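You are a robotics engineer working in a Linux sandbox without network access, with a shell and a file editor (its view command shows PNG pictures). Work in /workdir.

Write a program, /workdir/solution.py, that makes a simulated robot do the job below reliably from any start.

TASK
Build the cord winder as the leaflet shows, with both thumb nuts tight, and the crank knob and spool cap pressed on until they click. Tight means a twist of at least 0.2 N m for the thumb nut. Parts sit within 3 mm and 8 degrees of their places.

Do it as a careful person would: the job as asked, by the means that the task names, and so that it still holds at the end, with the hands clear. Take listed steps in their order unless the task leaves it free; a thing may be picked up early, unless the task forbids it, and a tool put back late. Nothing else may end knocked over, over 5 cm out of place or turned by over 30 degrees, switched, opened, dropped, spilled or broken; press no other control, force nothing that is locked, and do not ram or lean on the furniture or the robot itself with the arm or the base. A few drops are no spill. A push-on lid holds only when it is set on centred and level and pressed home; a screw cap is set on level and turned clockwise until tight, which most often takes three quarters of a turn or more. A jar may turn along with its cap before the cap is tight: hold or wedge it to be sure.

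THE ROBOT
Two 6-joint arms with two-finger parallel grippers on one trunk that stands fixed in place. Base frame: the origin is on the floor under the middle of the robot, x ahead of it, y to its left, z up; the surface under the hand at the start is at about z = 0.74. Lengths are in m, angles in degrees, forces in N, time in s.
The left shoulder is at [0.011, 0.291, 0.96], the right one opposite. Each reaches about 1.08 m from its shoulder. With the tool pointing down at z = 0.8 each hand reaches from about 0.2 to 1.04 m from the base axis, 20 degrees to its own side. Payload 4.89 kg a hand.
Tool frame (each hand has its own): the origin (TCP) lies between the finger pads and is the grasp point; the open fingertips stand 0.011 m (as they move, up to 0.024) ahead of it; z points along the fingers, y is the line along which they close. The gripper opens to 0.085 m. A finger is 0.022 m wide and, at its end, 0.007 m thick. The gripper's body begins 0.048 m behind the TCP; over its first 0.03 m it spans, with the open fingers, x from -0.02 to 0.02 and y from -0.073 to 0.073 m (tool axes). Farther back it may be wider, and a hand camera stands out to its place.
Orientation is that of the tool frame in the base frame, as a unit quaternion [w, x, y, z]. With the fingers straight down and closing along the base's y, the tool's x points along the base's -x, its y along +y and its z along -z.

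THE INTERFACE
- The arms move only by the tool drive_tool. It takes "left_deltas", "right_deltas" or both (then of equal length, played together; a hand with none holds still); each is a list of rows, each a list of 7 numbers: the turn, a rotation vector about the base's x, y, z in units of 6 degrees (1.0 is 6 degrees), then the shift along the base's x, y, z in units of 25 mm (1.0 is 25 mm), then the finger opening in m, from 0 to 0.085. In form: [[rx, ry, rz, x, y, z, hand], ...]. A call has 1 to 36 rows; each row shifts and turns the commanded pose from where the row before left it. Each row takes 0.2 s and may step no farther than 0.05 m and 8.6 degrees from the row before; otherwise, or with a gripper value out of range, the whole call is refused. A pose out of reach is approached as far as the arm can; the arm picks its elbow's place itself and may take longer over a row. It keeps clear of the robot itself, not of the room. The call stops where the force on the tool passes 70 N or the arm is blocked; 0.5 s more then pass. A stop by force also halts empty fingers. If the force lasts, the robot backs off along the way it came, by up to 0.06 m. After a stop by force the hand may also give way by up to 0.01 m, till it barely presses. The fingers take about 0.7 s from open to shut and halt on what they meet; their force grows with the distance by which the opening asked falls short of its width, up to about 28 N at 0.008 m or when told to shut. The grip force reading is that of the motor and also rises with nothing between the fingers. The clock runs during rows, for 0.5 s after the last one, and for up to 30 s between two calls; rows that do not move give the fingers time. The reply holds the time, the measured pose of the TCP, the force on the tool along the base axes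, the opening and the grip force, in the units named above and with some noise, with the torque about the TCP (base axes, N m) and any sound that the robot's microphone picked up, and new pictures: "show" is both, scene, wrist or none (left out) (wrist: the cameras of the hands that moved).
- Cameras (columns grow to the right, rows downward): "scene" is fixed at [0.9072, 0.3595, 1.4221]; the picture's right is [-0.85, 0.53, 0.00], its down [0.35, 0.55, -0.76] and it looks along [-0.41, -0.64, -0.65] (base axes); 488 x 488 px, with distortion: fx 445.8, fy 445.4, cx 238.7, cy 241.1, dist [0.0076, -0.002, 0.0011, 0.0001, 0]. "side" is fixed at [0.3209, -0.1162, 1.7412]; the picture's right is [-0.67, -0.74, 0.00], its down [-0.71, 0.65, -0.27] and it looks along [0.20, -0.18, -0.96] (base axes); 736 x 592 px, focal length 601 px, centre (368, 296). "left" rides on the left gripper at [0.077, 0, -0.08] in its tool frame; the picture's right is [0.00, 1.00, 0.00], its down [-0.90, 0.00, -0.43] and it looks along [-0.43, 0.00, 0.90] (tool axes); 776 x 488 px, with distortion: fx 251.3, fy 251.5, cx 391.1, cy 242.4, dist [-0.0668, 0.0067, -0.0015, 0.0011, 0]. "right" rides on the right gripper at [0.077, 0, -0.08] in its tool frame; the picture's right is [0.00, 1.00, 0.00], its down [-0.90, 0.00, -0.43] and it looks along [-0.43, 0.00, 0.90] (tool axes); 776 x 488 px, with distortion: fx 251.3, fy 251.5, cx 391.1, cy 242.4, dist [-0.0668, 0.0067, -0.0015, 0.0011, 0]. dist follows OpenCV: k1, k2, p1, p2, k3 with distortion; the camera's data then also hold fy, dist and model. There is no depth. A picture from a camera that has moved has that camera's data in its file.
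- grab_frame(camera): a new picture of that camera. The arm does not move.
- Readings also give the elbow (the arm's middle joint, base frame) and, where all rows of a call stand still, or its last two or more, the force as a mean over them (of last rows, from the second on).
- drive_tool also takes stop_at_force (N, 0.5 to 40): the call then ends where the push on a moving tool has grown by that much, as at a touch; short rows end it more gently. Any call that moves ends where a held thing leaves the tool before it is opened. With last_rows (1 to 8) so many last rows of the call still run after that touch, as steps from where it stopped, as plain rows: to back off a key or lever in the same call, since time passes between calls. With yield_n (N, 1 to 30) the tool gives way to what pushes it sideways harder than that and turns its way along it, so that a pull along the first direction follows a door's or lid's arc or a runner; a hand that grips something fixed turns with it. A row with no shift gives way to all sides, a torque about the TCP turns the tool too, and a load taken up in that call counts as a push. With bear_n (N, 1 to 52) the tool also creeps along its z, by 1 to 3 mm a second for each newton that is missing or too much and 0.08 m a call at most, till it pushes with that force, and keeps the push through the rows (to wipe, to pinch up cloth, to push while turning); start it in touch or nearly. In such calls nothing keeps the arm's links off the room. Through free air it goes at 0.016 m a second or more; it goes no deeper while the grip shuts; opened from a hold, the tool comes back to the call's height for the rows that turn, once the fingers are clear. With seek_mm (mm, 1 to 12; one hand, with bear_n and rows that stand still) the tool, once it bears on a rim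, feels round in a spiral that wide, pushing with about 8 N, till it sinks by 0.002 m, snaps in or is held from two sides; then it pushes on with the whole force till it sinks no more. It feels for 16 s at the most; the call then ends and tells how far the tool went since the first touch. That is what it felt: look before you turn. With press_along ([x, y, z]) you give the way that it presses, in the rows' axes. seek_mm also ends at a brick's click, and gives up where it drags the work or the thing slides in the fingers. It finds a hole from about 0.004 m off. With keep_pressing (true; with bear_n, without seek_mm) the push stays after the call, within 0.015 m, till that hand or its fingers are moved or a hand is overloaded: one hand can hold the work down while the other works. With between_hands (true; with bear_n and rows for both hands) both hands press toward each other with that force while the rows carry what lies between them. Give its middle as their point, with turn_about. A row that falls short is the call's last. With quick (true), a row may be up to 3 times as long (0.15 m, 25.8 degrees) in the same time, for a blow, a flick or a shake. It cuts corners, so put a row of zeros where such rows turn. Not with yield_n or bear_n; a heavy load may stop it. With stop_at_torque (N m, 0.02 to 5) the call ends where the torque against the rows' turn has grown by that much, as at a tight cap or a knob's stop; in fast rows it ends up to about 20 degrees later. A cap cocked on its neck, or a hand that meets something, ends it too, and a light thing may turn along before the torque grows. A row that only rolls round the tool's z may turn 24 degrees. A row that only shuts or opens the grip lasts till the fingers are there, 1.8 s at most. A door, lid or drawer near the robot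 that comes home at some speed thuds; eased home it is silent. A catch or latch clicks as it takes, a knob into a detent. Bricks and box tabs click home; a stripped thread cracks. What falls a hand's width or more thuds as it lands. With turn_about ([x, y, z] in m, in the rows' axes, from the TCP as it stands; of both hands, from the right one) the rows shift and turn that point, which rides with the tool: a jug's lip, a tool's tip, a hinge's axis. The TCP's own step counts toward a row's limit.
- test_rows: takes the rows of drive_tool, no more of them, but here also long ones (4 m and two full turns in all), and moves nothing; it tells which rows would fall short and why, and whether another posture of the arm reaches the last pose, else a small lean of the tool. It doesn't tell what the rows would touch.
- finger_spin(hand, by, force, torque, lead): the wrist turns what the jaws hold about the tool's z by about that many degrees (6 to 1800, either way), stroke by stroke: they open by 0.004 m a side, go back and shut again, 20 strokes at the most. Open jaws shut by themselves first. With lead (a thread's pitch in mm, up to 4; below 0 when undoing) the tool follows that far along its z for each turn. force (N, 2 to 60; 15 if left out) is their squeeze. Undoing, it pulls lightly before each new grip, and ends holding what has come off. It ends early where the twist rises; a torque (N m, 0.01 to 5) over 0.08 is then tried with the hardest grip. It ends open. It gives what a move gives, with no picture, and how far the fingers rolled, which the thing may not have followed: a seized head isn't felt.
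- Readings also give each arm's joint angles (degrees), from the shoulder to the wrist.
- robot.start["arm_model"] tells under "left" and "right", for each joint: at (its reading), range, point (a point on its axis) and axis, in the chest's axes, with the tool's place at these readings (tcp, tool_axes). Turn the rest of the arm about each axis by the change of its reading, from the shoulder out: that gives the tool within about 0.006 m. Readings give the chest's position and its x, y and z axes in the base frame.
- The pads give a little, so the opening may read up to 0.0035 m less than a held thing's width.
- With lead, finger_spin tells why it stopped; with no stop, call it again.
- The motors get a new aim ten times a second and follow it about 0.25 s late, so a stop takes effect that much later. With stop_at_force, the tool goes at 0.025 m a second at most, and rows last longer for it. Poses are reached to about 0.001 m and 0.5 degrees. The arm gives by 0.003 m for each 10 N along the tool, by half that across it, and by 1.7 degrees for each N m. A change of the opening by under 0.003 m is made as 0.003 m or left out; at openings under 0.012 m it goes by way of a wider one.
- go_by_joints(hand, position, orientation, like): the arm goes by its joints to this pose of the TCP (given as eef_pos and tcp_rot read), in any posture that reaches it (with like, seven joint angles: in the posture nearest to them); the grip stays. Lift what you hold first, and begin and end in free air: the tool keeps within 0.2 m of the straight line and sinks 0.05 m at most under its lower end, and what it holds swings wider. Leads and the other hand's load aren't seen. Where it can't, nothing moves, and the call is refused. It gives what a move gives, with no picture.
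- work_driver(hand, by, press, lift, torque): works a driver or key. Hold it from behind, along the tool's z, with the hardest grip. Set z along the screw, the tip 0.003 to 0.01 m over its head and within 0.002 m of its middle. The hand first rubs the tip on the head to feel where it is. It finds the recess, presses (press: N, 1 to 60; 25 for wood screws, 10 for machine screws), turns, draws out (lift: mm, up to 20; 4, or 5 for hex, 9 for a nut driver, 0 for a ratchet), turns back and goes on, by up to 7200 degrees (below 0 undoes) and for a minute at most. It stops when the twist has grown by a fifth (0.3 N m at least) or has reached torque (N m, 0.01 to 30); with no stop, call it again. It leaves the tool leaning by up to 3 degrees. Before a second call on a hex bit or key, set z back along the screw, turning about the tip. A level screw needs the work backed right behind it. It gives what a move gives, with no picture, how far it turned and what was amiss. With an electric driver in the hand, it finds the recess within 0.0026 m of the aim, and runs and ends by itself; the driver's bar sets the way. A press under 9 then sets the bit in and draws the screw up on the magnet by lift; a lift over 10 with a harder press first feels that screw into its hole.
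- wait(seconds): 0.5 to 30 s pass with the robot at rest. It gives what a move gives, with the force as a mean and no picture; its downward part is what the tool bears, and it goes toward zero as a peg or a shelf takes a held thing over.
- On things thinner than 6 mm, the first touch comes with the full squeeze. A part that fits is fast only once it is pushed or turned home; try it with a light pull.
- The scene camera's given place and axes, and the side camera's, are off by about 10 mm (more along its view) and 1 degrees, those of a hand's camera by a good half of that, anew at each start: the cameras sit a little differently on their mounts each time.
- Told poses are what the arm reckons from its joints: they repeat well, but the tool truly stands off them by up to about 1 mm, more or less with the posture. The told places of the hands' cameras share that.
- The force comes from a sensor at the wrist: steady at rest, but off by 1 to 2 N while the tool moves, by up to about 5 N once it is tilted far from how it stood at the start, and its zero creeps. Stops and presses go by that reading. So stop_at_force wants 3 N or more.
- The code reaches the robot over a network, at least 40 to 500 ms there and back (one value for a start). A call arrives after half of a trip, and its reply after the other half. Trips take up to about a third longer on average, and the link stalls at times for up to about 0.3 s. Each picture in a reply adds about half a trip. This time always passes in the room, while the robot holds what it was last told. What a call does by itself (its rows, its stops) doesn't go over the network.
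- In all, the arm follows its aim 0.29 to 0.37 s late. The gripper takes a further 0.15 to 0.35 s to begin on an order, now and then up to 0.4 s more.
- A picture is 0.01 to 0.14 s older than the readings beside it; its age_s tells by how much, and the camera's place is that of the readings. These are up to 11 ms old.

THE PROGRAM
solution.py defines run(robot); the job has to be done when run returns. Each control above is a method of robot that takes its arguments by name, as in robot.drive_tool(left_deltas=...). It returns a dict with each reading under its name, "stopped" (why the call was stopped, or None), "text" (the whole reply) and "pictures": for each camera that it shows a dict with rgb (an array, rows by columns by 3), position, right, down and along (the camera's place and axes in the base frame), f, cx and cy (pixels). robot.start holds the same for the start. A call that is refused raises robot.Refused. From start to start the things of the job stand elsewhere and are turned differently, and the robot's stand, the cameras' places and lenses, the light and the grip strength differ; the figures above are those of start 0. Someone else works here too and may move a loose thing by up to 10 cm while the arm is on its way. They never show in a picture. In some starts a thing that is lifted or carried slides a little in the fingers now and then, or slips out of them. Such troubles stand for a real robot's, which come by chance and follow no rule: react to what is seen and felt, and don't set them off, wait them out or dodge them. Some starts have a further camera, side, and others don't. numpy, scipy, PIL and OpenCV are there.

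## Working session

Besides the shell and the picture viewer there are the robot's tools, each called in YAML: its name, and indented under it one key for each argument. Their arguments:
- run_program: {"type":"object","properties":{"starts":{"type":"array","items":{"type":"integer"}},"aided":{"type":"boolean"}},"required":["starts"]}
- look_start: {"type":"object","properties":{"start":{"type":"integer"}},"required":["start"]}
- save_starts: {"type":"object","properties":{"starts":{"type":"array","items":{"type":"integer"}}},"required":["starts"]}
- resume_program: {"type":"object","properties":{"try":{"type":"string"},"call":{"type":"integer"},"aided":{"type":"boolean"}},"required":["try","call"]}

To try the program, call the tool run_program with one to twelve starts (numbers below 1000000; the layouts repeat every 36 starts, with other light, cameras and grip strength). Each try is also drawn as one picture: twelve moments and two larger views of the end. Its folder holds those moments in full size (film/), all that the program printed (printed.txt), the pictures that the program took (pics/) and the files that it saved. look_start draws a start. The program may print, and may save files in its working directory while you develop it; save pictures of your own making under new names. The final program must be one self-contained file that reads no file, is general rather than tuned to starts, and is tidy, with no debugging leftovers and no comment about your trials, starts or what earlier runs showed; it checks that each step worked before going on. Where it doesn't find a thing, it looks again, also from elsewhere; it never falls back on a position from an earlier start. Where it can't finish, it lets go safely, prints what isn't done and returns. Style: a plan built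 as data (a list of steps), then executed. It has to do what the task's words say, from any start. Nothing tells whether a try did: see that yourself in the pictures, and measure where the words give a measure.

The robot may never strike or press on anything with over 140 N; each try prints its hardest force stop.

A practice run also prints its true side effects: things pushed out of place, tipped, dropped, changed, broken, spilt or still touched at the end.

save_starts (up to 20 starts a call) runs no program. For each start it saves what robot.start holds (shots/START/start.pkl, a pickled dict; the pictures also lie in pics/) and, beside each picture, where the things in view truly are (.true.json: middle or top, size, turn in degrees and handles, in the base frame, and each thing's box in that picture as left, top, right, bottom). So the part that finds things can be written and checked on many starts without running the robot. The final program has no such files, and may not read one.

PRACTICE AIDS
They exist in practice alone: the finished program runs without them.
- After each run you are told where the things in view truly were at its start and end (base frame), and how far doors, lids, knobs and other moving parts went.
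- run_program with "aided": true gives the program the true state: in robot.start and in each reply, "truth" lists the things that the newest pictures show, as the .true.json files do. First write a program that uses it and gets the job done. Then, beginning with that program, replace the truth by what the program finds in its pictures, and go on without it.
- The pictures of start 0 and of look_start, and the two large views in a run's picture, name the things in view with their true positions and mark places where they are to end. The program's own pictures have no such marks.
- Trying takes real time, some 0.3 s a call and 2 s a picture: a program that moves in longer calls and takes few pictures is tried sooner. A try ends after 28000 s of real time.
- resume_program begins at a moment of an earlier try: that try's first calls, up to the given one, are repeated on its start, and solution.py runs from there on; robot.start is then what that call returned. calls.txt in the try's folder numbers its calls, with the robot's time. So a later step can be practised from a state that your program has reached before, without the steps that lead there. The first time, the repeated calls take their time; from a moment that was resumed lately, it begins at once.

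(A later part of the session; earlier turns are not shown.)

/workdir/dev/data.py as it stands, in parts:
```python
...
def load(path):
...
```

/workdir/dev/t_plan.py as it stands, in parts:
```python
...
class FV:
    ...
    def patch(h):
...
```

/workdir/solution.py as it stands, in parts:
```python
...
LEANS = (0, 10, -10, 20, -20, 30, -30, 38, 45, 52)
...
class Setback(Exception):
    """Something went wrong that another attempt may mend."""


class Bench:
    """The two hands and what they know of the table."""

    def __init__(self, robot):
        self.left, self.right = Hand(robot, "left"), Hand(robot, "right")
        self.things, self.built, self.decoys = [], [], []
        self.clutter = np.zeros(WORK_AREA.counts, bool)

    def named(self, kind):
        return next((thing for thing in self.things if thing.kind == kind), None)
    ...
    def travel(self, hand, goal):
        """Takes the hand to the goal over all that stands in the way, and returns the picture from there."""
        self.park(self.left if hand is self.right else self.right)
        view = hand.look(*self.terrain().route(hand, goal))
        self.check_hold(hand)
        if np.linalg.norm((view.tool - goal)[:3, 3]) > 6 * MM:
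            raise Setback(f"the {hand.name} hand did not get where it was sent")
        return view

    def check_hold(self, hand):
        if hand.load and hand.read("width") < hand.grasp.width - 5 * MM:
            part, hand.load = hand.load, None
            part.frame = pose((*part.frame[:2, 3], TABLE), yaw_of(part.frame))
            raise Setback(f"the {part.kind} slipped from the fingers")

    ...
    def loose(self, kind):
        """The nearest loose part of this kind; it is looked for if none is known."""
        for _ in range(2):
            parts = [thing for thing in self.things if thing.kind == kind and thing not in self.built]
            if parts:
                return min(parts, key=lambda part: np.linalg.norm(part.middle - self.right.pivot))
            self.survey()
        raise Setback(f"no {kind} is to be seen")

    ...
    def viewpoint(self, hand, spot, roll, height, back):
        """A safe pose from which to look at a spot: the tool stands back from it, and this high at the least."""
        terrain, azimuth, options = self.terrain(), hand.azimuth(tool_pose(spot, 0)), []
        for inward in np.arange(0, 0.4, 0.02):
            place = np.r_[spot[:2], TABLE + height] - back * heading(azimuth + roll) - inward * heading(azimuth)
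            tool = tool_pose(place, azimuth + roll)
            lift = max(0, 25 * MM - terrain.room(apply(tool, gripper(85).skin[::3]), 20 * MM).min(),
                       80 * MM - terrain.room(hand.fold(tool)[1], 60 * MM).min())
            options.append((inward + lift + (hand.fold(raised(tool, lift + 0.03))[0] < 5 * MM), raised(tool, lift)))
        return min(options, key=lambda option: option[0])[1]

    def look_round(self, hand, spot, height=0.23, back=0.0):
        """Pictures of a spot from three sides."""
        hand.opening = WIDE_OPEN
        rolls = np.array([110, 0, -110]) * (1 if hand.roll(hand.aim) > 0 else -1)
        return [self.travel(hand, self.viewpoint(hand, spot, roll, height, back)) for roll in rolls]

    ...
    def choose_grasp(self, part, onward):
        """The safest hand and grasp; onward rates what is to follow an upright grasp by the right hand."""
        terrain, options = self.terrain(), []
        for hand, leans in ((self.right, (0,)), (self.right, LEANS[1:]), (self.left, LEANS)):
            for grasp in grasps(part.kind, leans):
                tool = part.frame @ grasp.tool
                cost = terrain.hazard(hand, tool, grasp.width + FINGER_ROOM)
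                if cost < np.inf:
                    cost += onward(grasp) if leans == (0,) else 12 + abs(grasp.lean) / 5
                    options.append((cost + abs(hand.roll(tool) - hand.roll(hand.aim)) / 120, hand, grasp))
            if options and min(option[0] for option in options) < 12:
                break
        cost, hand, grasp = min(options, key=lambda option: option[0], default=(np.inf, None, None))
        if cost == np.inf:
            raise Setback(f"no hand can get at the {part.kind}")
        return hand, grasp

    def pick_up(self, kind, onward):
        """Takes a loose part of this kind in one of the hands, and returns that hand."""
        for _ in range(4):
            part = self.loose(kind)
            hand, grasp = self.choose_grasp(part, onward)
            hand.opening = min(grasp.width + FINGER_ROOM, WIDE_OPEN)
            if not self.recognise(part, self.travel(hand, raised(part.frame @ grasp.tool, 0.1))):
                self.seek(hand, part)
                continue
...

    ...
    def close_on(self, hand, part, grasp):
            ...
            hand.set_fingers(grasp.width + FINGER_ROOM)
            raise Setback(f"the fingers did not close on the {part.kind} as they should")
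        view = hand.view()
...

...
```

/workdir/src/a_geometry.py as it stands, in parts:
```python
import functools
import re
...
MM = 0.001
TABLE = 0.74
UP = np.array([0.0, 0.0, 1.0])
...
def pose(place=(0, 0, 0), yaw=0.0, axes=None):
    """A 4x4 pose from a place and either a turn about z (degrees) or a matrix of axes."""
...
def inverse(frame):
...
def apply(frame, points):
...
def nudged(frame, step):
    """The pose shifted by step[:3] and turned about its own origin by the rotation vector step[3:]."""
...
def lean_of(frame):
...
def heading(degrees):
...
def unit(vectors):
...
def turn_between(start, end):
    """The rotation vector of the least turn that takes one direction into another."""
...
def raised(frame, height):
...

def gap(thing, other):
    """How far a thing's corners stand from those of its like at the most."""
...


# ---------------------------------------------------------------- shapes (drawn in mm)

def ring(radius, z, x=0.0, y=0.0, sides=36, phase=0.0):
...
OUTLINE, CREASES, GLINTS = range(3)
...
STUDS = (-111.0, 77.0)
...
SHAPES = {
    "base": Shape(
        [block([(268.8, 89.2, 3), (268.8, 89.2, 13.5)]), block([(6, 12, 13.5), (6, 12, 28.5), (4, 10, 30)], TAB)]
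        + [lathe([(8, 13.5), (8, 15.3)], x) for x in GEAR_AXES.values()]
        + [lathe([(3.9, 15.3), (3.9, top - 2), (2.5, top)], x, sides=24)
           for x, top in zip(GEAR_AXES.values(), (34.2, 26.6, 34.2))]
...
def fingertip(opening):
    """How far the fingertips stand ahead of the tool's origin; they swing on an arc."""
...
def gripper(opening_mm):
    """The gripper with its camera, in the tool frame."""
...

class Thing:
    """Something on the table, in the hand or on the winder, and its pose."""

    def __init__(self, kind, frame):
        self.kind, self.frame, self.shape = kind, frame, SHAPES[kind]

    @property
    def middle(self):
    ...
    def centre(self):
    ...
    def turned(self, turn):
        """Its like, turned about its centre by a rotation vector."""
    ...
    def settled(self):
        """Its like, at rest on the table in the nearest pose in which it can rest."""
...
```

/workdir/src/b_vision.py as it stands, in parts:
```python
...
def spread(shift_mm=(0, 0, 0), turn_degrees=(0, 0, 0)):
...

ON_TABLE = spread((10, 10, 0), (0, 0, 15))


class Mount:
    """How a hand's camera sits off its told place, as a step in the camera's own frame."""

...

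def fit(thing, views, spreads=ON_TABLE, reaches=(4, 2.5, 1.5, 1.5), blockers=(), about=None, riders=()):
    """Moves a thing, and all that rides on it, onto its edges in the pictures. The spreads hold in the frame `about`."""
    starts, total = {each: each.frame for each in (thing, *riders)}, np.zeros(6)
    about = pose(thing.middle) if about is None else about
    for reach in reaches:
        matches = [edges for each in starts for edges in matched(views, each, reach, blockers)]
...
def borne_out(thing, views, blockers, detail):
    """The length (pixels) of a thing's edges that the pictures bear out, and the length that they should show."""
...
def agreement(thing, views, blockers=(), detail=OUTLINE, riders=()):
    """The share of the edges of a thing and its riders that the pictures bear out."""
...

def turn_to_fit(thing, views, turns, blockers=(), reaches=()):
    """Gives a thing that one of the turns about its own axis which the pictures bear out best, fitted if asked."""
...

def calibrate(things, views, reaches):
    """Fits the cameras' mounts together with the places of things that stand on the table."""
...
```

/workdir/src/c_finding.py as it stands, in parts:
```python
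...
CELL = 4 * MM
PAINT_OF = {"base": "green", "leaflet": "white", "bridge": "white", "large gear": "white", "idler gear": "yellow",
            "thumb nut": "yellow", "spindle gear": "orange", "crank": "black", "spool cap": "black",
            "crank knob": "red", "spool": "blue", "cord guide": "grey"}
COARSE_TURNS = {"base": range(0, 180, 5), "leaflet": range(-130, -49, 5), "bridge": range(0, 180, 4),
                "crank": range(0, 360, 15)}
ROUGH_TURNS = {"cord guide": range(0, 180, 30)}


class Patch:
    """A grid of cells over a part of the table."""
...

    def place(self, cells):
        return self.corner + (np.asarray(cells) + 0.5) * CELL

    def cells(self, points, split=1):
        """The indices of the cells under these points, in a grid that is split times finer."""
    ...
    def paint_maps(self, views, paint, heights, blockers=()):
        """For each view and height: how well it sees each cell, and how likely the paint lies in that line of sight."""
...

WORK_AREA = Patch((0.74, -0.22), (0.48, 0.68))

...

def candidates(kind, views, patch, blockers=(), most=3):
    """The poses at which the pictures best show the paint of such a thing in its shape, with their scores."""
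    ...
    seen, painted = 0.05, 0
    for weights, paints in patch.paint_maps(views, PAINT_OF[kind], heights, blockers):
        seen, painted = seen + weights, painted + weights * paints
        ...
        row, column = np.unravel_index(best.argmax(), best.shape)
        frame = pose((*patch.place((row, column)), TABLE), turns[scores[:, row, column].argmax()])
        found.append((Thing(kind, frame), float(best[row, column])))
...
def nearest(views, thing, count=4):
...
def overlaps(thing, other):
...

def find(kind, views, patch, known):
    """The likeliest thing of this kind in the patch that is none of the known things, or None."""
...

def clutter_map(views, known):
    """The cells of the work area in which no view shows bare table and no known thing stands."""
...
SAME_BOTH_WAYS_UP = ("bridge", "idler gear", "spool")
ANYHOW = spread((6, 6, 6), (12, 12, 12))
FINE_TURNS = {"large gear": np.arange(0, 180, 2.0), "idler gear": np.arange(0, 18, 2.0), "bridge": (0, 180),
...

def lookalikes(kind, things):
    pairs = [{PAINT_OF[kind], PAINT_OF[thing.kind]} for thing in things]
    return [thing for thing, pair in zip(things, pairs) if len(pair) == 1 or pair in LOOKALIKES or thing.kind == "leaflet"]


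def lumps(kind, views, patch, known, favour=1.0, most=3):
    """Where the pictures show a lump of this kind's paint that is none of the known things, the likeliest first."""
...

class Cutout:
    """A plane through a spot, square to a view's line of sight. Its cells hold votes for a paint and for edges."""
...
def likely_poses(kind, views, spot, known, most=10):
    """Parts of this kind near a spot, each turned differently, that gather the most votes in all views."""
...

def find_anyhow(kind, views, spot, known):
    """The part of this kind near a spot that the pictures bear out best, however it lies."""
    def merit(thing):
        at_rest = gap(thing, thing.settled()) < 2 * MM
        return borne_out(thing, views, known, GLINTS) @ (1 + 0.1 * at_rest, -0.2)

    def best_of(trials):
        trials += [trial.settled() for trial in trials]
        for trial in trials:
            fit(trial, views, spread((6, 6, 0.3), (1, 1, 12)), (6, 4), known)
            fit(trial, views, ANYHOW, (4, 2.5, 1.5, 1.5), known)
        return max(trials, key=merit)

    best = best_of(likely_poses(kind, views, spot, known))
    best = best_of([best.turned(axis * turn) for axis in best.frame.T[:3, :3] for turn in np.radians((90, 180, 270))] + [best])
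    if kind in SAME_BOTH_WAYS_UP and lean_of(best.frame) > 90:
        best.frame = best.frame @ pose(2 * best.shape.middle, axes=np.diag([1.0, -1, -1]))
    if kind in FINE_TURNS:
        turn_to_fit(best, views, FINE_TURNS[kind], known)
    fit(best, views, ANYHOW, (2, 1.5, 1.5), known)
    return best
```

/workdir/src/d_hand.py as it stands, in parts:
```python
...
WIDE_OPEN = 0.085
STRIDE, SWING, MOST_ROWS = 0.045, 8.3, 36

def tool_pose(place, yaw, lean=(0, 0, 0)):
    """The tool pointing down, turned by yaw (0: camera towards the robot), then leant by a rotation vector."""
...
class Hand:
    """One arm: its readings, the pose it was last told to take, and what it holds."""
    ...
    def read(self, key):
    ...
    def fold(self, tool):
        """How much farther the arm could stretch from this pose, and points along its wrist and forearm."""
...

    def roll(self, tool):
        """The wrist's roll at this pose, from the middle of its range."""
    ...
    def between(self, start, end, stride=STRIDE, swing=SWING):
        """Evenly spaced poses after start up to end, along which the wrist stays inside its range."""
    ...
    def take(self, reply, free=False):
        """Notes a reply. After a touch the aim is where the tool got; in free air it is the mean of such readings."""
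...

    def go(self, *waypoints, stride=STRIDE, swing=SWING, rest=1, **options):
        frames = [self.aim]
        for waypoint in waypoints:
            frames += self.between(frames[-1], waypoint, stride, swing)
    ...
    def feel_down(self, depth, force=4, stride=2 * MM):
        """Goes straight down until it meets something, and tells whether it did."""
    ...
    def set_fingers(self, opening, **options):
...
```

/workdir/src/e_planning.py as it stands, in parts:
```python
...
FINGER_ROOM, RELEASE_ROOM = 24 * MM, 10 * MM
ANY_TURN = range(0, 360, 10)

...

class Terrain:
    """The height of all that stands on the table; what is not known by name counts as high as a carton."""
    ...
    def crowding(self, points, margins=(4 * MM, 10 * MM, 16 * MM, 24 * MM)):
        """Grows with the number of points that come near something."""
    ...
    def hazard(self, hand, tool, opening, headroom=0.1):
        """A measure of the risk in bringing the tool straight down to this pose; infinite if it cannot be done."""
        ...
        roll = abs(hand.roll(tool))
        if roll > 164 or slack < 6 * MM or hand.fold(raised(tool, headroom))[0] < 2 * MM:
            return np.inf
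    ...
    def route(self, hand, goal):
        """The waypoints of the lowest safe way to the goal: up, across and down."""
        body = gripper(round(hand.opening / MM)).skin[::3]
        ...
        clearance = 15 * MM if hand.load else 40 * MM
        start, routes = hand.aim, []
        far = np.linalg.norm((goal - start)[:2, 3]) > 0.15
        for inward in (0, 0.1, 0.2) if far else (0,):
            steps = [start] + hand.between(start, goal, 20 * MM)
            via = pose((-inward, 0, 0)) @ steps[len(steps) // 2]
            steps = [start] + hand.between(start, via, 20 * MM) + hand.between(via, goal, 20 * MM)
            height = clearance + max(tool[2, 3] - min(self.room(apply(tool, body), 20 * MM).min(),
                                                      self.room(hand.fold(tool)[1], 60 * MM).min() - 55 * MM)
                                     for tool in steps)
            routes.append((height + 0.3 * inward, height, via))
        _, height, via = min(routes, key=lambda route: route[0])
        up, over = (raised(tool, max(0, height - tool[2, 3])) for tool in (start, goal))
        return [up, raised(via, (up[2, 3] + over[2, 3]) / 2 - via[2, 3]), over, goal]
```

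View /workdir/t.png

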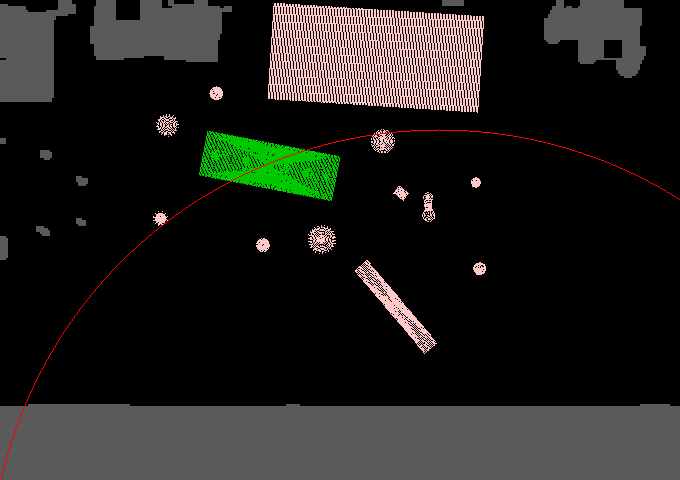

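```bash
cd /workdir && python - <<'E'
def rep(a,b):
    global s
    assert s.count(a)==1,a
    s=s.replace(a,b)
def cut(a,b,new):
    global s
    i=s.index(a); j=s.index(b,i) if b else len(s)
    s=s[:i]+new+s[j:]
p='src/a_geometry.py'; s=open(p).read()
cut('def gap(thing','# ---------------------------------------------------------------- shapes','')
rep('''class Thing:
    """Something on the table, in the hand or on the winder, and its pose."""

    def __init__(self, kind, frame):
        self.kind, self.frame, self.shape = kind, frame, SHAPES[kind]
''','''LOST, ROUGHLY, CLOSELY = range(3)


class Thing:
    """Something on the table, in the hand or on the winder, its pose, and how well that is known."""

    def __init__(self, kind, frame):
        self.kind, self.frame, self.shape, self.known = kind, frame, SHAPES[kind], ROUGHLY
''')
s=s.rstrip('\n')+'''

    def at_rest(self, tolerance=2 * MM):
        return np.linalg.norm(apply(self.frame - self.settled().frame, self.shape.corners), axis=1).max() < tolerance

    def stands(self):
        """Whether it is known to stand upright on the table."""
        return self.known != LOST and lean_of(self.frame) < 0.5 and abs(self.frame[2, 3] - TABLE) < 0.5 * MM
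'''
open(p,'w').write(s)

p='src/b_vision.py'; s=open(p).read()
rep('''def fit(thing, views, spreads=ON_TABLE, reaches=(4, 2.5, 1.5, 1.5), blockers=(), about=None, riders=()):
    """Moves a thing, and all that rides on it, onto its edges in the pictures. The spreads hold in the frame `about`."""
    starts, total = {each: each.frame for each in (thing, *riders)}, np.zeros(6)
    about = pose(thing.middle) if about is None else about
''','''def fit(thing, views, blockers, spreads=ON_TABLE, reaches=NARROW, riders=()):
    """Moves a thing, together with its riders, onto their edges in the pictures."""
    starts, about, total = {each: each.frame for each in (thing, *riders)}, pose(thing.middle), np.zeros(6)
''')
rep("ON_TABLE = spread((10, 10, 0), (0, 0, 15))\n","ON_TABLE = spread((10, 10, 0), (0, 0, 15))\nNEAR_BY = spread((2, 2, 0), (0, 0, 3))\nANYHOW = spread((6, 6, 6), (12, 12, 12))\nNARROW, WIDE = (2, 1.5), (6, 4, 2.5, 1.5)\n")
cut('def turn_to_fit','def calibrate','''def try_out(thing, frames, views, blockers, spreads=NEAR_BY, reaches=NARROW, riders=()):
    """Fits a thing from each of these poses, keeps the fit that the pictures bear out best, and tells how well."""
    seats, outcomes = {each: inverse(thing.frame) @ each.frame for each in (thing, *riders)}, []

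    def put(frame):
        for each, seat in seats.items():
            each.frame = frame @ seat

    for frame in frames:
        put(frame)
        fit(thing, views, blockers, spreads, reaches, riders)
        outcomes.append((agreement(thing, views, blockers, CREASES, riders), thing.frame))
    share, frame = max(outcomes, key=lambda outcome: outcome[0])
    put(frame)
    return share


def spun(frame, turns):
    return [frame @ pose(yaw=turn) for turn in turns]


def shifted(frame, way, lengths_mm):
    return [pose(way * length * MM) @ frame for length in lengths_mm]


''')
open(p,'w').write(s)

p='src/c_finding.py'; s=open(p).read()
rep('''ROUGH_TURNS = {"cord guide": range(0, 180, 30)}
''','''ROUGH_TURNS = {"cord guide": range(0, 180, 30)}
FINE_TURNS = {"base": (0, 180), "bridge": (0, 180), "large gear": range(0, 180, 2), "idler gear": range(0, 18, 2),
              "spindle gear": range(0, 60, 3), "spool": range(0, 60, 4)}
''')
cut('class Patch:','    def place(','''class Grid:
    """A grid of cells over the table."""

    def __init__(self, corner, counts):
        self.corner, self.counts = np.array(corner), np.array(counts)

''')
rep('''    def cells(self, points, split=1):''','''    def distances(self, spot):
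        return np.linalg.norm(self.place(np.moveaxis(np.indices(self.counts), 0, -1)) - spot[:2], axis=2)

    def cells(self, points, split=1):''')
rep("WORK_AREA = Patch((0.74, -0.22), (0.48, 0.68))","WORK_AREA = Grid((0.26, -0.9), (240, 340))")
rep("def candidates(kind, views, patch, blockers=(), most=3):","def candidates(kind, views, blockers, most=5):")
rep("in patch.paint_maps(views, PAINT_OF[kind], heights, blockers)","in WORK_AREA.paint_maps(views, PAINT_OF[kind], heights, blockers)")
rep("pose((*patch.place((row, column)), TABLE)","pose((*WORK_AREA.place((row, column)), TABLE)")
cut('def find(kind','def clutter_map','''def find(kind, views, known):
    """The likeliest thing of this kind that stands on the table and is none of the known things, or None."""
    best, best_merit = None, 0.12
    for thing, score in candidates(kind, views, [other for other in known if other.kind == "leaflet"]):
        if score < best_merit or any(overlaps(thing, other) for other in known):
            continue
        near = nearest(views, thing)
        try_out(thing, spun(thing.frame, ROUGH_TURNS.get(kind, [0])), near, known, ON_TABLE, WIDE)
        merit = score * agreement(thing, near, known)
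        if merit > best_merit:
            best, best_merit = thing, merit
    if best and kind in ("base", "bridge"):
        find_turn(best, nearest(views, best), known)
    return best


def find_turn(thing, views, known):
    """Finds which way round a plate lies, or how teeth and flats stand."""
    try_out(thing, spun(thing.frame, FINE_TURNS.get(thing.kind, [0])), views, known, reaches=())


''')
cut('ANYHOW = spread','\n\ndef lookalikes','')
cut('def lumps(','class Cutout','''def lumps(kind, views, known, favour, most):
    """Where the pictures show a lump of this kind's paint that is none of the known things, the likeliest first."""
    heights, seen, painted = np.arange(6, 100, 6) * MM, 0, 0
    for weights, paints in WORK_AREA.paint_maps(views, PAINT_OF[kind], heights, lookalikes(kind, known)):
        seen, painted = seen + (weights > 0.05), painted + (weights > 0.05) * paints
    size = min(0.5 * SHAPES[kind].radius, 15 * MM) / CELL
    filled = ndimage.gaussian_filter((painted / np.maximum(seen, 3)) ** 3, (0.7, size, size))
    filled *= 1 - 5 * heights[:, None, None]
    best, found = filled.max(0) * favour, []
    while len(found) < most and best.max() > 0.02:
        row, column = np.unravel_index(best.argmax(), best.shape)
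        found.append(np.r_[WORK_AREA.place((row, column)), TABLE + heights[filled[:, row, column].argmax()]])
        cv2.circle(best, (int(column), int(row)), int(SHAPES[kind].radius / CELL + 5), 0, -1)
    return found


''')
cut('def find_anyhow',None,'''def find_anyhow(kind, views, spot, known):
    """The part of this kind near a spot that the pictures bear out best, however it lies."""
    def best_of(trials):
        trials += [trial.settled() for trial in trials]
        for trial in trials:
            fit(trial, views, known, spread((6, 6, 0.3), (1, 1, 12)), (6, 4))
            fit(trial, views, known, ANYHOW, (4, 2.5, 1.5, 1.5))
        return max(trials, key=lambda trial: borne_out(trial, views, known, GLINTS) @ (1 + 0.1 * trial.at_rest(), -0.2))

    best = best_of(likely_poses(kind, views, spot, known))
    quarters = [axis * turn for axis in best.frame.T[:3, :3] for turn in np.radians((90, 180, 270))]
    best = best_of([best] + [best.turned(turn) for turn in quarters])
    if kind in SAME_BOTH_WAYS_UP and lean_of(best.frame) > 90:
        best.frame = best.frame @ pose(2 * best.shape.middle, axes=np.diag([1.0, -1, -1]))
    find_turn(best, views, known)
    fit(best, views, known, ANYHOW, (2, 1.5, 1.5))
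    if best.at_rest():
        best = best.settled()
        fit(best, views, known)
    return best
''')
open(p,'w').write(s)

p='src/d_hand.py'; s=open(p).read()
rep('''STRIDE, SWING, MOST_ROWS = 0.045, 8.3, 36''','''STRIDE, LADEN_STRIDE, SWING, MOST_ROWS = 0.045, 0.016, 8.3, 36''')
rep('''    def roll(self, tool):''','''    def reaches(self, tool, spare=2 * MM):
        return spare < self.fold(tool)[0] < 0.61

    def roll(self, tool):''')
rep('''    def go(self, *waypoints, stride=STRIDE, swing=SWING, rest=1, **options):
        frames = [self.aim]
''','''    def go(self, *waypoints, stride=None, swing=SWING, rest=1, **options):
        frames, stride = [self.aim], stride or (LADEN_STRIDE if self.load else STRIDE)
''')
open(p,'w').write(s)

p='src/e_planning.py'; s=open(p).read()
cut('ANY_TURN =','class Terrain','''LEANS = (-40, -30, -20, -10, 0, 10, 20, 30, 40, 45, 50)


class Grip(NamedTuple):
    """Where the pads may bear on a part: the width between them, and a stretch of an axis (all in mm)."""
    width: float
    low: float
    high: float
    turns: tuple = range(0, 360, 10)    # the tool's turns about the axis
    axis: np.ndarray = pose()           # the frame, in the part's own, whose z is that axis


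# A part is built in with its first grip; the others serve to move it or to stand it up.
GRIPS = {
    "base": [Grip(17.6, 15, 27, axis=pose((x * MM, 0, 0))) for x in STUDS],
    "large gear": [Grip(17.6, 11.8, 22.5), Grip(55.2, 1.8, 10)],
    "spindle gear": [Grip(16, 11.8, 22.5), Grip(27.2, 1.8, 10)],
    "idler gear": [Grip(43.2, 1.8, 10, range(9, 360, 18))],
    "bridge": [Grip(31.7, 1.8, 10, (0, 180)), Grip(10, -14, 14, (0, 180), nudged(pose(), (0, 0, 5 * MM, np.pi / 2, 0, 0)))],
    "thumb nut": [Grip(25.4, 3, 14)],
    "crank": [Grip(23.8, 2, 14, (0, 180)), Grip(56.8, 2, 14, (90, 270), pose((16.5 * MM, 0, 0)))],
    "crank knob": [Grip(18.6, 7, 24)],
    "spool": [Grip(45.8, 1.2, 3), Grip(45.8, 37.1, 40.2)],
    "spool cap": [Grip(23.7, 3, 11.8)],
    "cord guide": [Grip(23.9, 5, 22, (0, 180)), Grip(18, 5, 22, (90, 270))],
}


class Grasp(NamedTuple):
    """The tool's pose in a part's frame and the width between the pads. Only a grasp with no drawback is for building."""
    tool: np.ndarray
    width: float
    drawback: float = 0
    room: float = FINGER_ROOM

    @property
    def opening(self):
        return min(self.width + self.room, WIDE_OPEN)


def upright_grasps(kind):
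    grip = GRIPS[kind][0]
    place = (grip.low * MM + fingertip(grip.width * MM)) * UP
    return [Grasp(tool_pose(place, turn), grip.width * MM) for turn in grip.turns]


def way_up(axis):
    """The way up, in the tool's frame, that comes nearest to a held part's axis and keeps the gripper off the table."""
    lean = np.clip(np.arctan2(axis[0], abs(axis[1]) - axis[2]), *np.radians((LEANS[0], LEANS[-1])))
    side = np.clip(axis[1], -0.6, 0.6)
    return np.array([np.sin(lean), side / np.sqrt(1 - side ** 2), -np.cos(lean)]) * np.sqrt(1 - side ** 2)


def pinch(part, grip, axes):
    """The grasp with these tool axes that holds a part best as it lies and lets it be stood up best, or None."""
    tips = np.array([(x, 0, z) for x in np.arange(-10, 11, 2.5) for z in (0, 2, 4, 6, 9, 12)]) * MM
    line = apply(part.frame @ grip.axis, np.linspace(grip.low, grip.high, 12)[:, None] * MM * UP)
    middle, half, axis = line.mean(0), grip.width / 2 * MM, part.frame[:3, 2] @ axes
    line, body = ((points - middle) @ axes for points in (line, apply(part.frame, part.shape.skin)))

    def clearance(up):
        return tips @ up - np.abs(up[:2]) @ (11 * MM, half + 18 * MM) - (body @ up).min() - 1.5 * MM

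    def between_pads(points, across, along):
        offsets = points - tips[:, None]
        return (np.abs(offsets[..., 0]) < across * MM) & (offsets[..., 2] < along * MM)

    near = body[(np.abs(body[:, 0]) < 30 * MM) & (np.abs(body[:, 1]) < half + 30 * MM)]
    blocked = (between_pads(near[np.abs(near[:, 1]) > half + 1.2 * MM], 12.5, 1.2).any(1)
               | (near[:, 2].min() - tips[:, 2] < -68 * MM) | (clearance(axes[2]) < 0))
    covered = between_pads(line, 9, -1.5).mean(1) * max(1, (grip.high - grip.low) / 7)
    up = way_up(axis)
    costs = (12 * np.maximum(0, 1 - covered) + np.maximum(0, -clearance(up)) / (2 * MM)
             + (np.abs(tips[:, 0]) - np.minimum(tips[:, 2], 6 * MM)) / (10 * MM) + np.where(blocked | (covered < 0.3), np.inf, 0))
    if costs.min() == np.inf:
        return None
    lean, lean_after, left_over = np.degrees(np.arccos(np.clip((-axes[2, 2], -up[2], up @ axis), -1, 1)))
    tool = pose(middle, axes=axes) @ pose(tips[costs.argmin()] - fingertip(2 * half) * UP)
    return Grasp(inverse(part.frame) @ tool, 2 * half, 10 + costs.min() + (lean + lean_after) / 12 + left_over / 3)


def pinches(part):
    """The grasps of a part as it lies, with the tool leaning about the line along which it closes."""
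    for grip in GRIPS[part.kind]:
        for turn in grip.turns:
            closing = (part.frame @ grip.axis)[:3, :3] @ heading(turn + 90)
            down = unit(closing[2] * closing - UP)
            for lean in LEANS if abs(closing[2]) < 0.6 else ():
                leaning = Rotation.from_euler("y", lean, degrees=True).as_matrix()
                grasp = pinch(part, grip, np.c_[np.cross(closing, down), closing, down] @ leaning)
                if grasp:
                    yield grasp


''')
rep('''        if roll > 164 or slack < 6 * MM or hand.fold(raised(tool, headroom))[0] < 2 * MM:''','''        if roll > 164 or not hand.reaches(tool, 6 * MM) or not hand.reaches(raised(tool, headroom)):''')
cut('        start, routes = hand.aim',None,'''        start, routes = hand.aim, []
        straight = [start] + hand.between(start, goal, 20 * MM)
        for inward in (0, 0.06, 0.12, 0.2) if len(straight) > 4 else (0,):
            via = pose((-inward, 0, 0)) @ straight[len(straight) // 2]
            first = [start] + hand.between(start, via, 20 * MM)
            steps = first + hand.between(via, goal, 20 * MM)
            rooms = [min(self.room(apply(tool, body), 20 * MM).min(),
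                         self.room(hand.fold(tool)[1], 60 * MM).min() - 55 * MM) for tool in steps]
            heights = [tool[2, 3] + max(0, clearance - room) for tool, room in zip(steps, rooms)]
            hull = ConvexHull([*enumerate(heights), (0, 0), (len(steps) - 1, 0)])
            peaks = sorted(index for index in hull.vertices if index < len(steps))
            heights = np.interp(range(len(steps)), peaks, np.take(heights, peaks))
            steps = [raised(tool, height - tool[2, 3]) for tool, height in zip(steps, heights)]
            cost = heights.max() + 0.3 * inward + np.mean([not hand.reaches(tool) for tool in steps])
            routes.append((cost, [steps[index] for index in sorted({*peaks, len(first) - 1})] + [goal]))
        return min(routes, key=lambda route: route[0])[1]
''')
rep('''"""The waypoints of the lowest safe way to the goal: up, across and down."""''','''"""The waypoints of the lowest safe way to the goal: up, across over all that stands between, and down."""''')
open(p,'w').write(s)
E
cat > src/f_bench.py <<'E'


# ---------------------------------------------------------------- knowing, fetching and setting down

LOOKOUTS = {
    "left": [(0.52, 0.06, -35, 0), (0.78, 0.08, 0, 8), (0.74, 0.22, 45, 0)],
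    "right": [(0.52, -0.58, 0, 0), (0.72, -0.68, -45, 0), (0.86, -0.52, 0, 8), (0.84, -0.22, 0, 8),
              (0.70, -0.12, 60, 0), (0.52, -0.24, 0, 0), (0.69, -0.36, 0, 0)],
}
LOOKOUT_HEIGHT = 1.05
STOCK = ["leaflet", "base", "bridge", "large gear", "idler gear", "spool", "spindle gear", "crank", "spool cap",
         "crank knob", "cord guide", "thumb nut", "thumb nut"]
CONVINCING, PLAUSIBLE = 0.42, 0.25


class Setback(Exception):
    """Something went wrong that another attempt may mend."""


def cheapest(options):
    """The option whose first entry is the least."""
    return min(options, key=lambda option: option[0], default=(np.inf,))


class Bench:
    """The two hands and what they know of the table."""

    def __init__(self, robot):
        self.left, self.right = Hand(robot, "left"), Hand(robot, "right")
        self.things, self.built = [], []
        self.clutter = np.zeros(WORK_AREA.counts, bool)

    def named(self, kind):
        return next((thing for thing in self.things if thing.kind == kind), None)

    def besides(self, *parts):
        return [thing for thing in self.things if thing not in parts]

    def terrain(self, *without):
        return Terrain(self.besides(self.left.load, self.right.load, *without), self.clutter)

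    def park(self, hand):
        place = np.array([0.36, 0.52 * hand.side, LOOKOUT_HEIGHT])
        if np.linalg.norm(hand.aim[:3, 3] - place) > 0.02:
            hand.go(*self.terrain().route(hand, tool_pose(place, 0)))

    def travel(self, hand, goal):
        """Takes the hand to the goal over all that stands in the way, and returns the picture from there."""
        self.park(self.left if hand is self.right else self.right)
        for _ in range(2):
            view = hand.look(*self.terrain().route(hand, goal))
            self.check_hold(hand)
            if np.linalg.norm((view.tool - goal)[:3, 3]) < 6 * MM:
                return view
        raise Setback(f"the {hand.name} hand did not get where it was sent")

    def check_hold(self, hand):
        if hand.load and hand.read("width") < hand.grasp.width - 5 * MM:
            part, hand.load = hand.load, None
            part.frame, part.known = part.settled().frame, LOST
            if hand.read("width") > 3 * MM:
                hand.feel_down(hand.aim[2, 3] - TABLE)
                hand.set_fingers(hand.grasp.opening)
            raise Setback(f"the {part.kind} slipped from the fingers")

    def overview(self):
        views = []
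        for hand, other in ((self.left, self.right), (self.right, self.left)):
            self.park(other)
            hand.go(raised(hand.aim, LOOKOUT_HEIGHT - hand.aim[2, 3]))
            hand.opening = WIDE_OPEN
            views += [hand.look(tool_pose((x, y, LOOKOUT_HEIGHT), yaw, -pitch * heading(yaw + 90)))
                      for x, y, yaw, pitch in LOOKOUTS[hand.name]]
        return views

    def take_stock(self, views, kinds):
        """Finds those of these things that are not yet known."""
        for number, kind in enumerate(kinds):
            if sum(thing.kind == kind for thing in self.things) <= kinds[:number].count(kind):
                thing = find(kind, views, self.things)
                self.things += [thing] if thing else []

    def survey(self):
        """Looks over the whole table; before building begins, it learns from what it finds how the cameras sit."""
        views = self.overview()
        if not self.built:
            for kinds, reaches in ((["base"], (12, 8, 5, 3)), (STOCK[:6], (10, 7, 4, 2.5)), (STOCK, (5, 3, 2, 1.5))):
                self.things = []
                self.take_stock(views, kinds)
                calibrate(self.besides(self.named("leaflet")), views, reaches)
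            self.things = []
        self.take_stock(views, STOCK)
        self.clutter = clutter_map(views, self.things)

    def viewpoint(self, hand, spot, roll, height, back):
        """A safe pose from which to look at a spot: the tool stands back from it, and this high at the least."""
        terrain, azimuth, options = self.terrain(), hand.azimuth(tool_pose(spot, 0)), []
        for inward in np.arange(-0.1, 0.4, 0.02):
            place = np.r_[spot[:2], TABLE + height] - back * heading(azimuth + roll) - inward * heading(azimuth)
            tool = tool_pose(place, azimuth + roll)
            lift = max(0, 25 * MM - terrain.room(apply(tool, gripper(85).skin[::3]), 20 * MM).min(),
                       80 * MM - terrain.room(hand.fold(tool)[1], 60 * MM).min())
            in_reach = hand.reaches(raised(tool, lift)) and hand.reaches(raised(tool, lift + 0.04))
            options.append((abs(inward) + lift + (not in_reach), raised(tool, lift)))
        return cheapest(options)[1]

    def look_round(self, spot, height=0.23, back=0.0, hand=None):
        """Pictures of a spot from three sides."""
        right, left = (np.hypot(*(spot - each.pivot)[:2]) for each in (self.right, self.left))
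        hand = hand or (self.right if right < max(0.9, left) else self.left)
        hand.opening = WIDE_OPEN
        rolls = np.array([110, 0, -110]) * (1 if hand.roll(hand.aim) > 0 else -1)
        return [self.travel(hand, self.viewpoint(hand, spot, roll, height, back)) for roll in rolls]

    def examine(self, part, spot):
        """Takes close pictures of a spot, fits the part to them however it lies, and tells how well it fits."""
        part.frame, others = pose((*spot[:2], TABLE)), self.besides(part)
        views = self.look_round(spot, 0.045 + part.shape.radius, 0.04)
        spot, *_ = lumps(part.kind, views, others, WORK_AREA.distances(spot) < 0.03, 1) + [spot]
        part.frame = find_anyhow(part.kind, views, spot, others).frame
        return agreement(part, views, others)

    def hunt(self, part):
        """Finds a lost part: round the place where it was last known, and failing that all over the table."""
        last, sightings, tried = part.centre, [], []
        favour = (1 - 0.8 * ndimage.binary_dilation(self.clutter, iterations=2)) / (1 + 25 * WORK_AREA.distances(last) ** 2)
        for look in (lambda: self.look_round(last), self.overview):
            for spot in lumps(part.kind, look(), self.besides(part), favour, 4):
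                favour = favour * (WORK_AREA.distances(spot) > 0.025)
                sightings.append((-self.examine(part, spot), part.frame))
                if -sightings[-1][0] > CONVINCING:
                    part.known = CLOSELY
                    return
        if -cheapest(sightings)[0] > PLAUSIBLE + 0.05:
            part.frame, part.known = cheapest(sightings)[1], CLOSELY
        else:
            self.things.remove(part)
            raise Setback(f"the {part.kind} is not to be found")

    def loose(self, kind):
        """The loose part of this kind to take next: one that is lost or has fallen, or else the nearest."""
        if not any(thing.kind == kind for thing in self.besides(*self.built)):
            self.survey()
        part = min((thing for thing in self.besides(*self.built) if thing.kind == kind), default=None,
                   key=lambda thing: (thing.stands(), np.linalg.norm(thing.middle - self.right.pivot)))
        if part is None:
            raise Setback(f"no {kind} is to be seen")
        if part.known == LOST:
            self.hunt(part)
        return part

    def recognise(self, part, view):
        """Fits a part to a close picture, and finds it lost if it is not there."""
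        rough, frames = part.known == ROUGHLY, [part.frame]
        if rough:
            try_out(part, spun(part.frame, ROUGH_TURNS.get(part.kind, [0])), [view], self.things, ON_TABLE, WIDE)
            find_turn(part, [view], self.things)
        frames += [pose((x * MM, y * MM, 0)) @ part.frame for x in (0, -1.5, 1.5) for y in (0, -1.5, 1.5)]
        try_out(part, frames[rough:], [view], self.things)
        there = agreement(part, [view], self.things) > (CONVINCING if rough else PLAUSIBLE)
        part.known = CLOSELY if there else LOST
        if not there:
            raise Setback(f"the {part.kind} is not where it was")

    def choose_grasp(self, part, onward):
        """The safest hand and grasp; onward rates what is to follow an upright grasp by the right hand."""
        terrain, surroundings = self.terrain(), self.terrain(part)

        def rated(hand, grasp, later=0):
            tool = part.frame @ grasp.tool
            cost = terrain.hazard(hand, tool, grasp.opening) + abs(hand.roll(tool) - hand.roll(hand.aim)) / 120
            if cost < np.inf and grasp.drawback and surroundings.hazard(hand, tool, grasp.width) == np.inf:
                cost = np.inf
            return cost + grasp.drawback + later, hand, grasp

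        options = []
        if onward and part.stands():
            later = np.minimum([onward(grasp) for grasp in upright_grasps(part.kind)], 100)
            options = [rated(self.right, *each) for each in zip(upright_grasps(part.kind), later - later.min())]
        for room, fair in ((FINGER_ROOM, 12), (RELEASE_ROOM, 45)):
            if cheapest(options)[0] > fair:
                options += [rated(hand, grasp._replace(room=room, drawback=grasp.drawback + 2 * (hand is self.left)))
                            for grasp in pinches(part) for hand in (self.right, self.left)]
        if cheapest(options)[0] == np.inf:
            part.known = LOST
            raise Setback(f"no hand can get at the {part.kind}")
        return cheapest(options)[1:]

    def pick_up(self, kind, onward=None):
        """Takes a loose part of this kind in one of the hands, and returns that hand."""
        part = self.loose(kind)
        for height in (0.1, 0.05):
            hand, grasp = self.choose_grasp(part, onward)
            hand.opening = grasp.opening
            self.recognise(part, self.travel(hand, raised(part.frame @ grasp.tool, height)))
        self.close_on(hand, part, grasp)
        return hand

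    def close_on(self, hand, part, grasp):
        """Lowers the open fingers round a part, shuts them, and finds how it sits between them."""
        tool = part.frame @ grasp.tool
        hand.go(raised(tool, 0.045), tool, stride=4 * MM, stop_at_force=6)
        if hand.frame[2, 3] < tool[2, 3] + 2.5 * MM:
            hand.set_fingers(0, show="wrist")
        if abs(hand.read("width") - grasp.width) > 2.5 * MM:
            hand.set_fingers(grasp.opening)
            part.known = LOST
            raise Setback(f"the fingers did not close on the {part.kind} as they should")
        view = hand.view()
        across, closing = (unit(view.tool[:3, k] * (1, 1, 0)) for k in (0, 1))
        centred = pose(closing * ((view.tool - tool)[:3, 3] @ closing)) @ part.frame
        across = np.cross(closing, UP)
        hand.likeness = try_out(part, shifted(centred, across, (0, -1.2, 1.2, -2.4, 2.4)), [view], self.things)
        if hand.likeness < PLAUSIBLE:
            hand.likeness = try_out(part, shifted(centred, across, np.arange(-9, 9.1, 1.5)), [view], self.things)
        hand.load, hand.hold, hand.grasp = part, inverse(view.tool) @ part.frame, grasp

    def review_hold(self, hand, view):
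        """Fits the part in the fingers to a picture, and tells whether it sits there as it did."""
        part, slides = hand.load, [length for length in np.arange(-10, 10.1, 0.5) if abs(length) > 1.9]
        slid = Thing(part.kind, view.tool @ hand.hold)
        likeness = try_out(part, [slid.frame], [view], self.things)
        has_slid = try_out(slid, shifted(slid.frame, view.tool[:3, 2], slides), [view], self.besides(part),
                           reaches=()) > 1.25 * likeness + 0.05
        hand.hold = inverse(view.tool) @ (slid if has_slid else part).frame
        return not has_slid and likeness > 0.45 * hand.likeness

    def let_go(self, hand):
        hand.load = None
        hand.set_fingers(hand.grasp.width + RELEASE_ROOM)

    def resting_pose(self, hand, place, yaw):
        """The tool's pose with the held part on this place of the table, and as upright as it can be stood."""
        tool = tool_pose(place, yaw) @ nudged(pose(), np.r_[0, 0, 0, turn_between(way_up(hand.hold[:3, 2]), -UP)])
        part = Thing(hand.load.kind, tool @ hand.hold)
        lowest = min(apply(part.frame, part.shape.corners)[:, 2].min(),
                     apply(tool, gripper(round(hand.grasp.width / MM)).corners)[:, 2].min() - 1.5 * MM)
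        return pose(place - (*part.centre[:2], lowest)) @ tool

    def set_down(self, hand):
        """Sets the held part down, as upright as may be, on a free spot where the right hand can take it again."""
        part, terrain = hand.load, self.terrain()
        rim = np.vstack([ring(radius, 2 * MM, sides=30) for radius in (0.01, 0.035, 0.06)])
        places = [np.array([x, y, TABLE]) for x in np.arange(0.47, 0.86, 0.03) for y in np.arange(-0.65, 0.1, 0.03)]
        spots = sorted(((10 * np.linalg.norm(place - part.middle) + terrain.crowding(place + rim), place) for place in places
                        if 0.45 < np.hypot(*(place - self.right.pivot)[:2]) < 0.84), key=lambda spot: spot[0])
        options = []
        for cost, place in spots:
            for yaw in range(0, 360, 20):
                tool = self.resting_pose(hand, place, yaw)
                skin = apply(raised(tool, MM) @ hand.hold, part.shape.skin[::4])
                options.append((cost + terrain.hazard(hand, tool, hand.grasp.opening) + 10 * terrain.crowding(skin)
                                + abs(hand.roll(tool) - hand.roll(hand.aim)) / 60, place, yaw))
            if cheapest(options)[0] < cost + 4:
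                break
        _, place, yaw = cheapest(options)
        self.review_hold(hand, self.travel(hand, raised(self.resting_pose(hand, place, yaw), 0.02)))
        hand.go(raised(self.resting_pose(hand, place, yaw), 0.012))
        self.put_down(hand)

    def put_down(self, hand):
        """Lowers the held part until it or a finger touches, and lets it go."""
        part = hand.load
        hand.feel_down(apply(part.frame, part.shape.corners)[:, 2].min() - TABLE + 0.012, 3)
        self.check_hold(hand)
        self.let_go(hand)
        hand.set_fingers(hand.grasp.opening)
        upright = lean_of(part.frame) < 15 and abs(apply(part.frame, part.shape.corners)[:, 2].min() - TABLE) < 3 * MM
        part.frame, part.known = part.settled().frame, ROUGHLY if upright else LOST

    def fetch(self, kind, onward):
        """Gets a part upright into the right hand, standing it up or bringing it nearer first if need be."""
        for _ in range(5):
            hand = self.pick_up(kind, onward)
            if not hand.grasp.drawback:
                return hand.load
            self.set_down(hand)
        raise Setback(f"the {kind} cannot be taken upright")

    def clear_hands(self):
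        """Lets go safely of what is held, and lifts the hands off the work."""
        for hand in (self.left, self.right):
            for release in (self.set_down, self.put_down):
                with contextlib.suppress(Setback):
                    if hand.load:
                        release(hand)
            if hand.aim[2, 3] < 0.88:
                hand.go(raised(hand.aim, 0.88 - hand.aim[2, 3]))
E
sed -i 's/^import functools/import contextlib\nimport functools/' src/a_geometry.py
python - <<'E'
p='/workdir/src/f_bench.py'; s=open(p).read()
s=s.replace("last, sightings, tried = part.centre, [], []","last, sightings = part.centre, []")
s=s.replace('''        across, closing = (unit(view.tool[:3, k] * (1, 1, 0)) for k in (0, 1))
        centred = pose(closing * ((view.tool - tool)[:3, 3] @ closing)) @ part.frame
        across = np.cross(closing, UP)
''','''        closing = unit(view.tool[:3, 1] * (1, 1, 0))
        centred, across = pose(closing * ((view.tool - tool)[:3, 3] @ closing)) @ part.frame, np.cross(closing, UP)
''')
s=s.replace('''        rough, frames = part.known == ROUGHLY, [part.frame]
''','''        rough = part.known == ROUGHLY
''').replace('''        frames += [pose((x * MM''','''        frames = [pose((x * MM''').replace("frames[rough:]","frames")
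open(p,'w').write(s)
E
```

```text
(no output)
```

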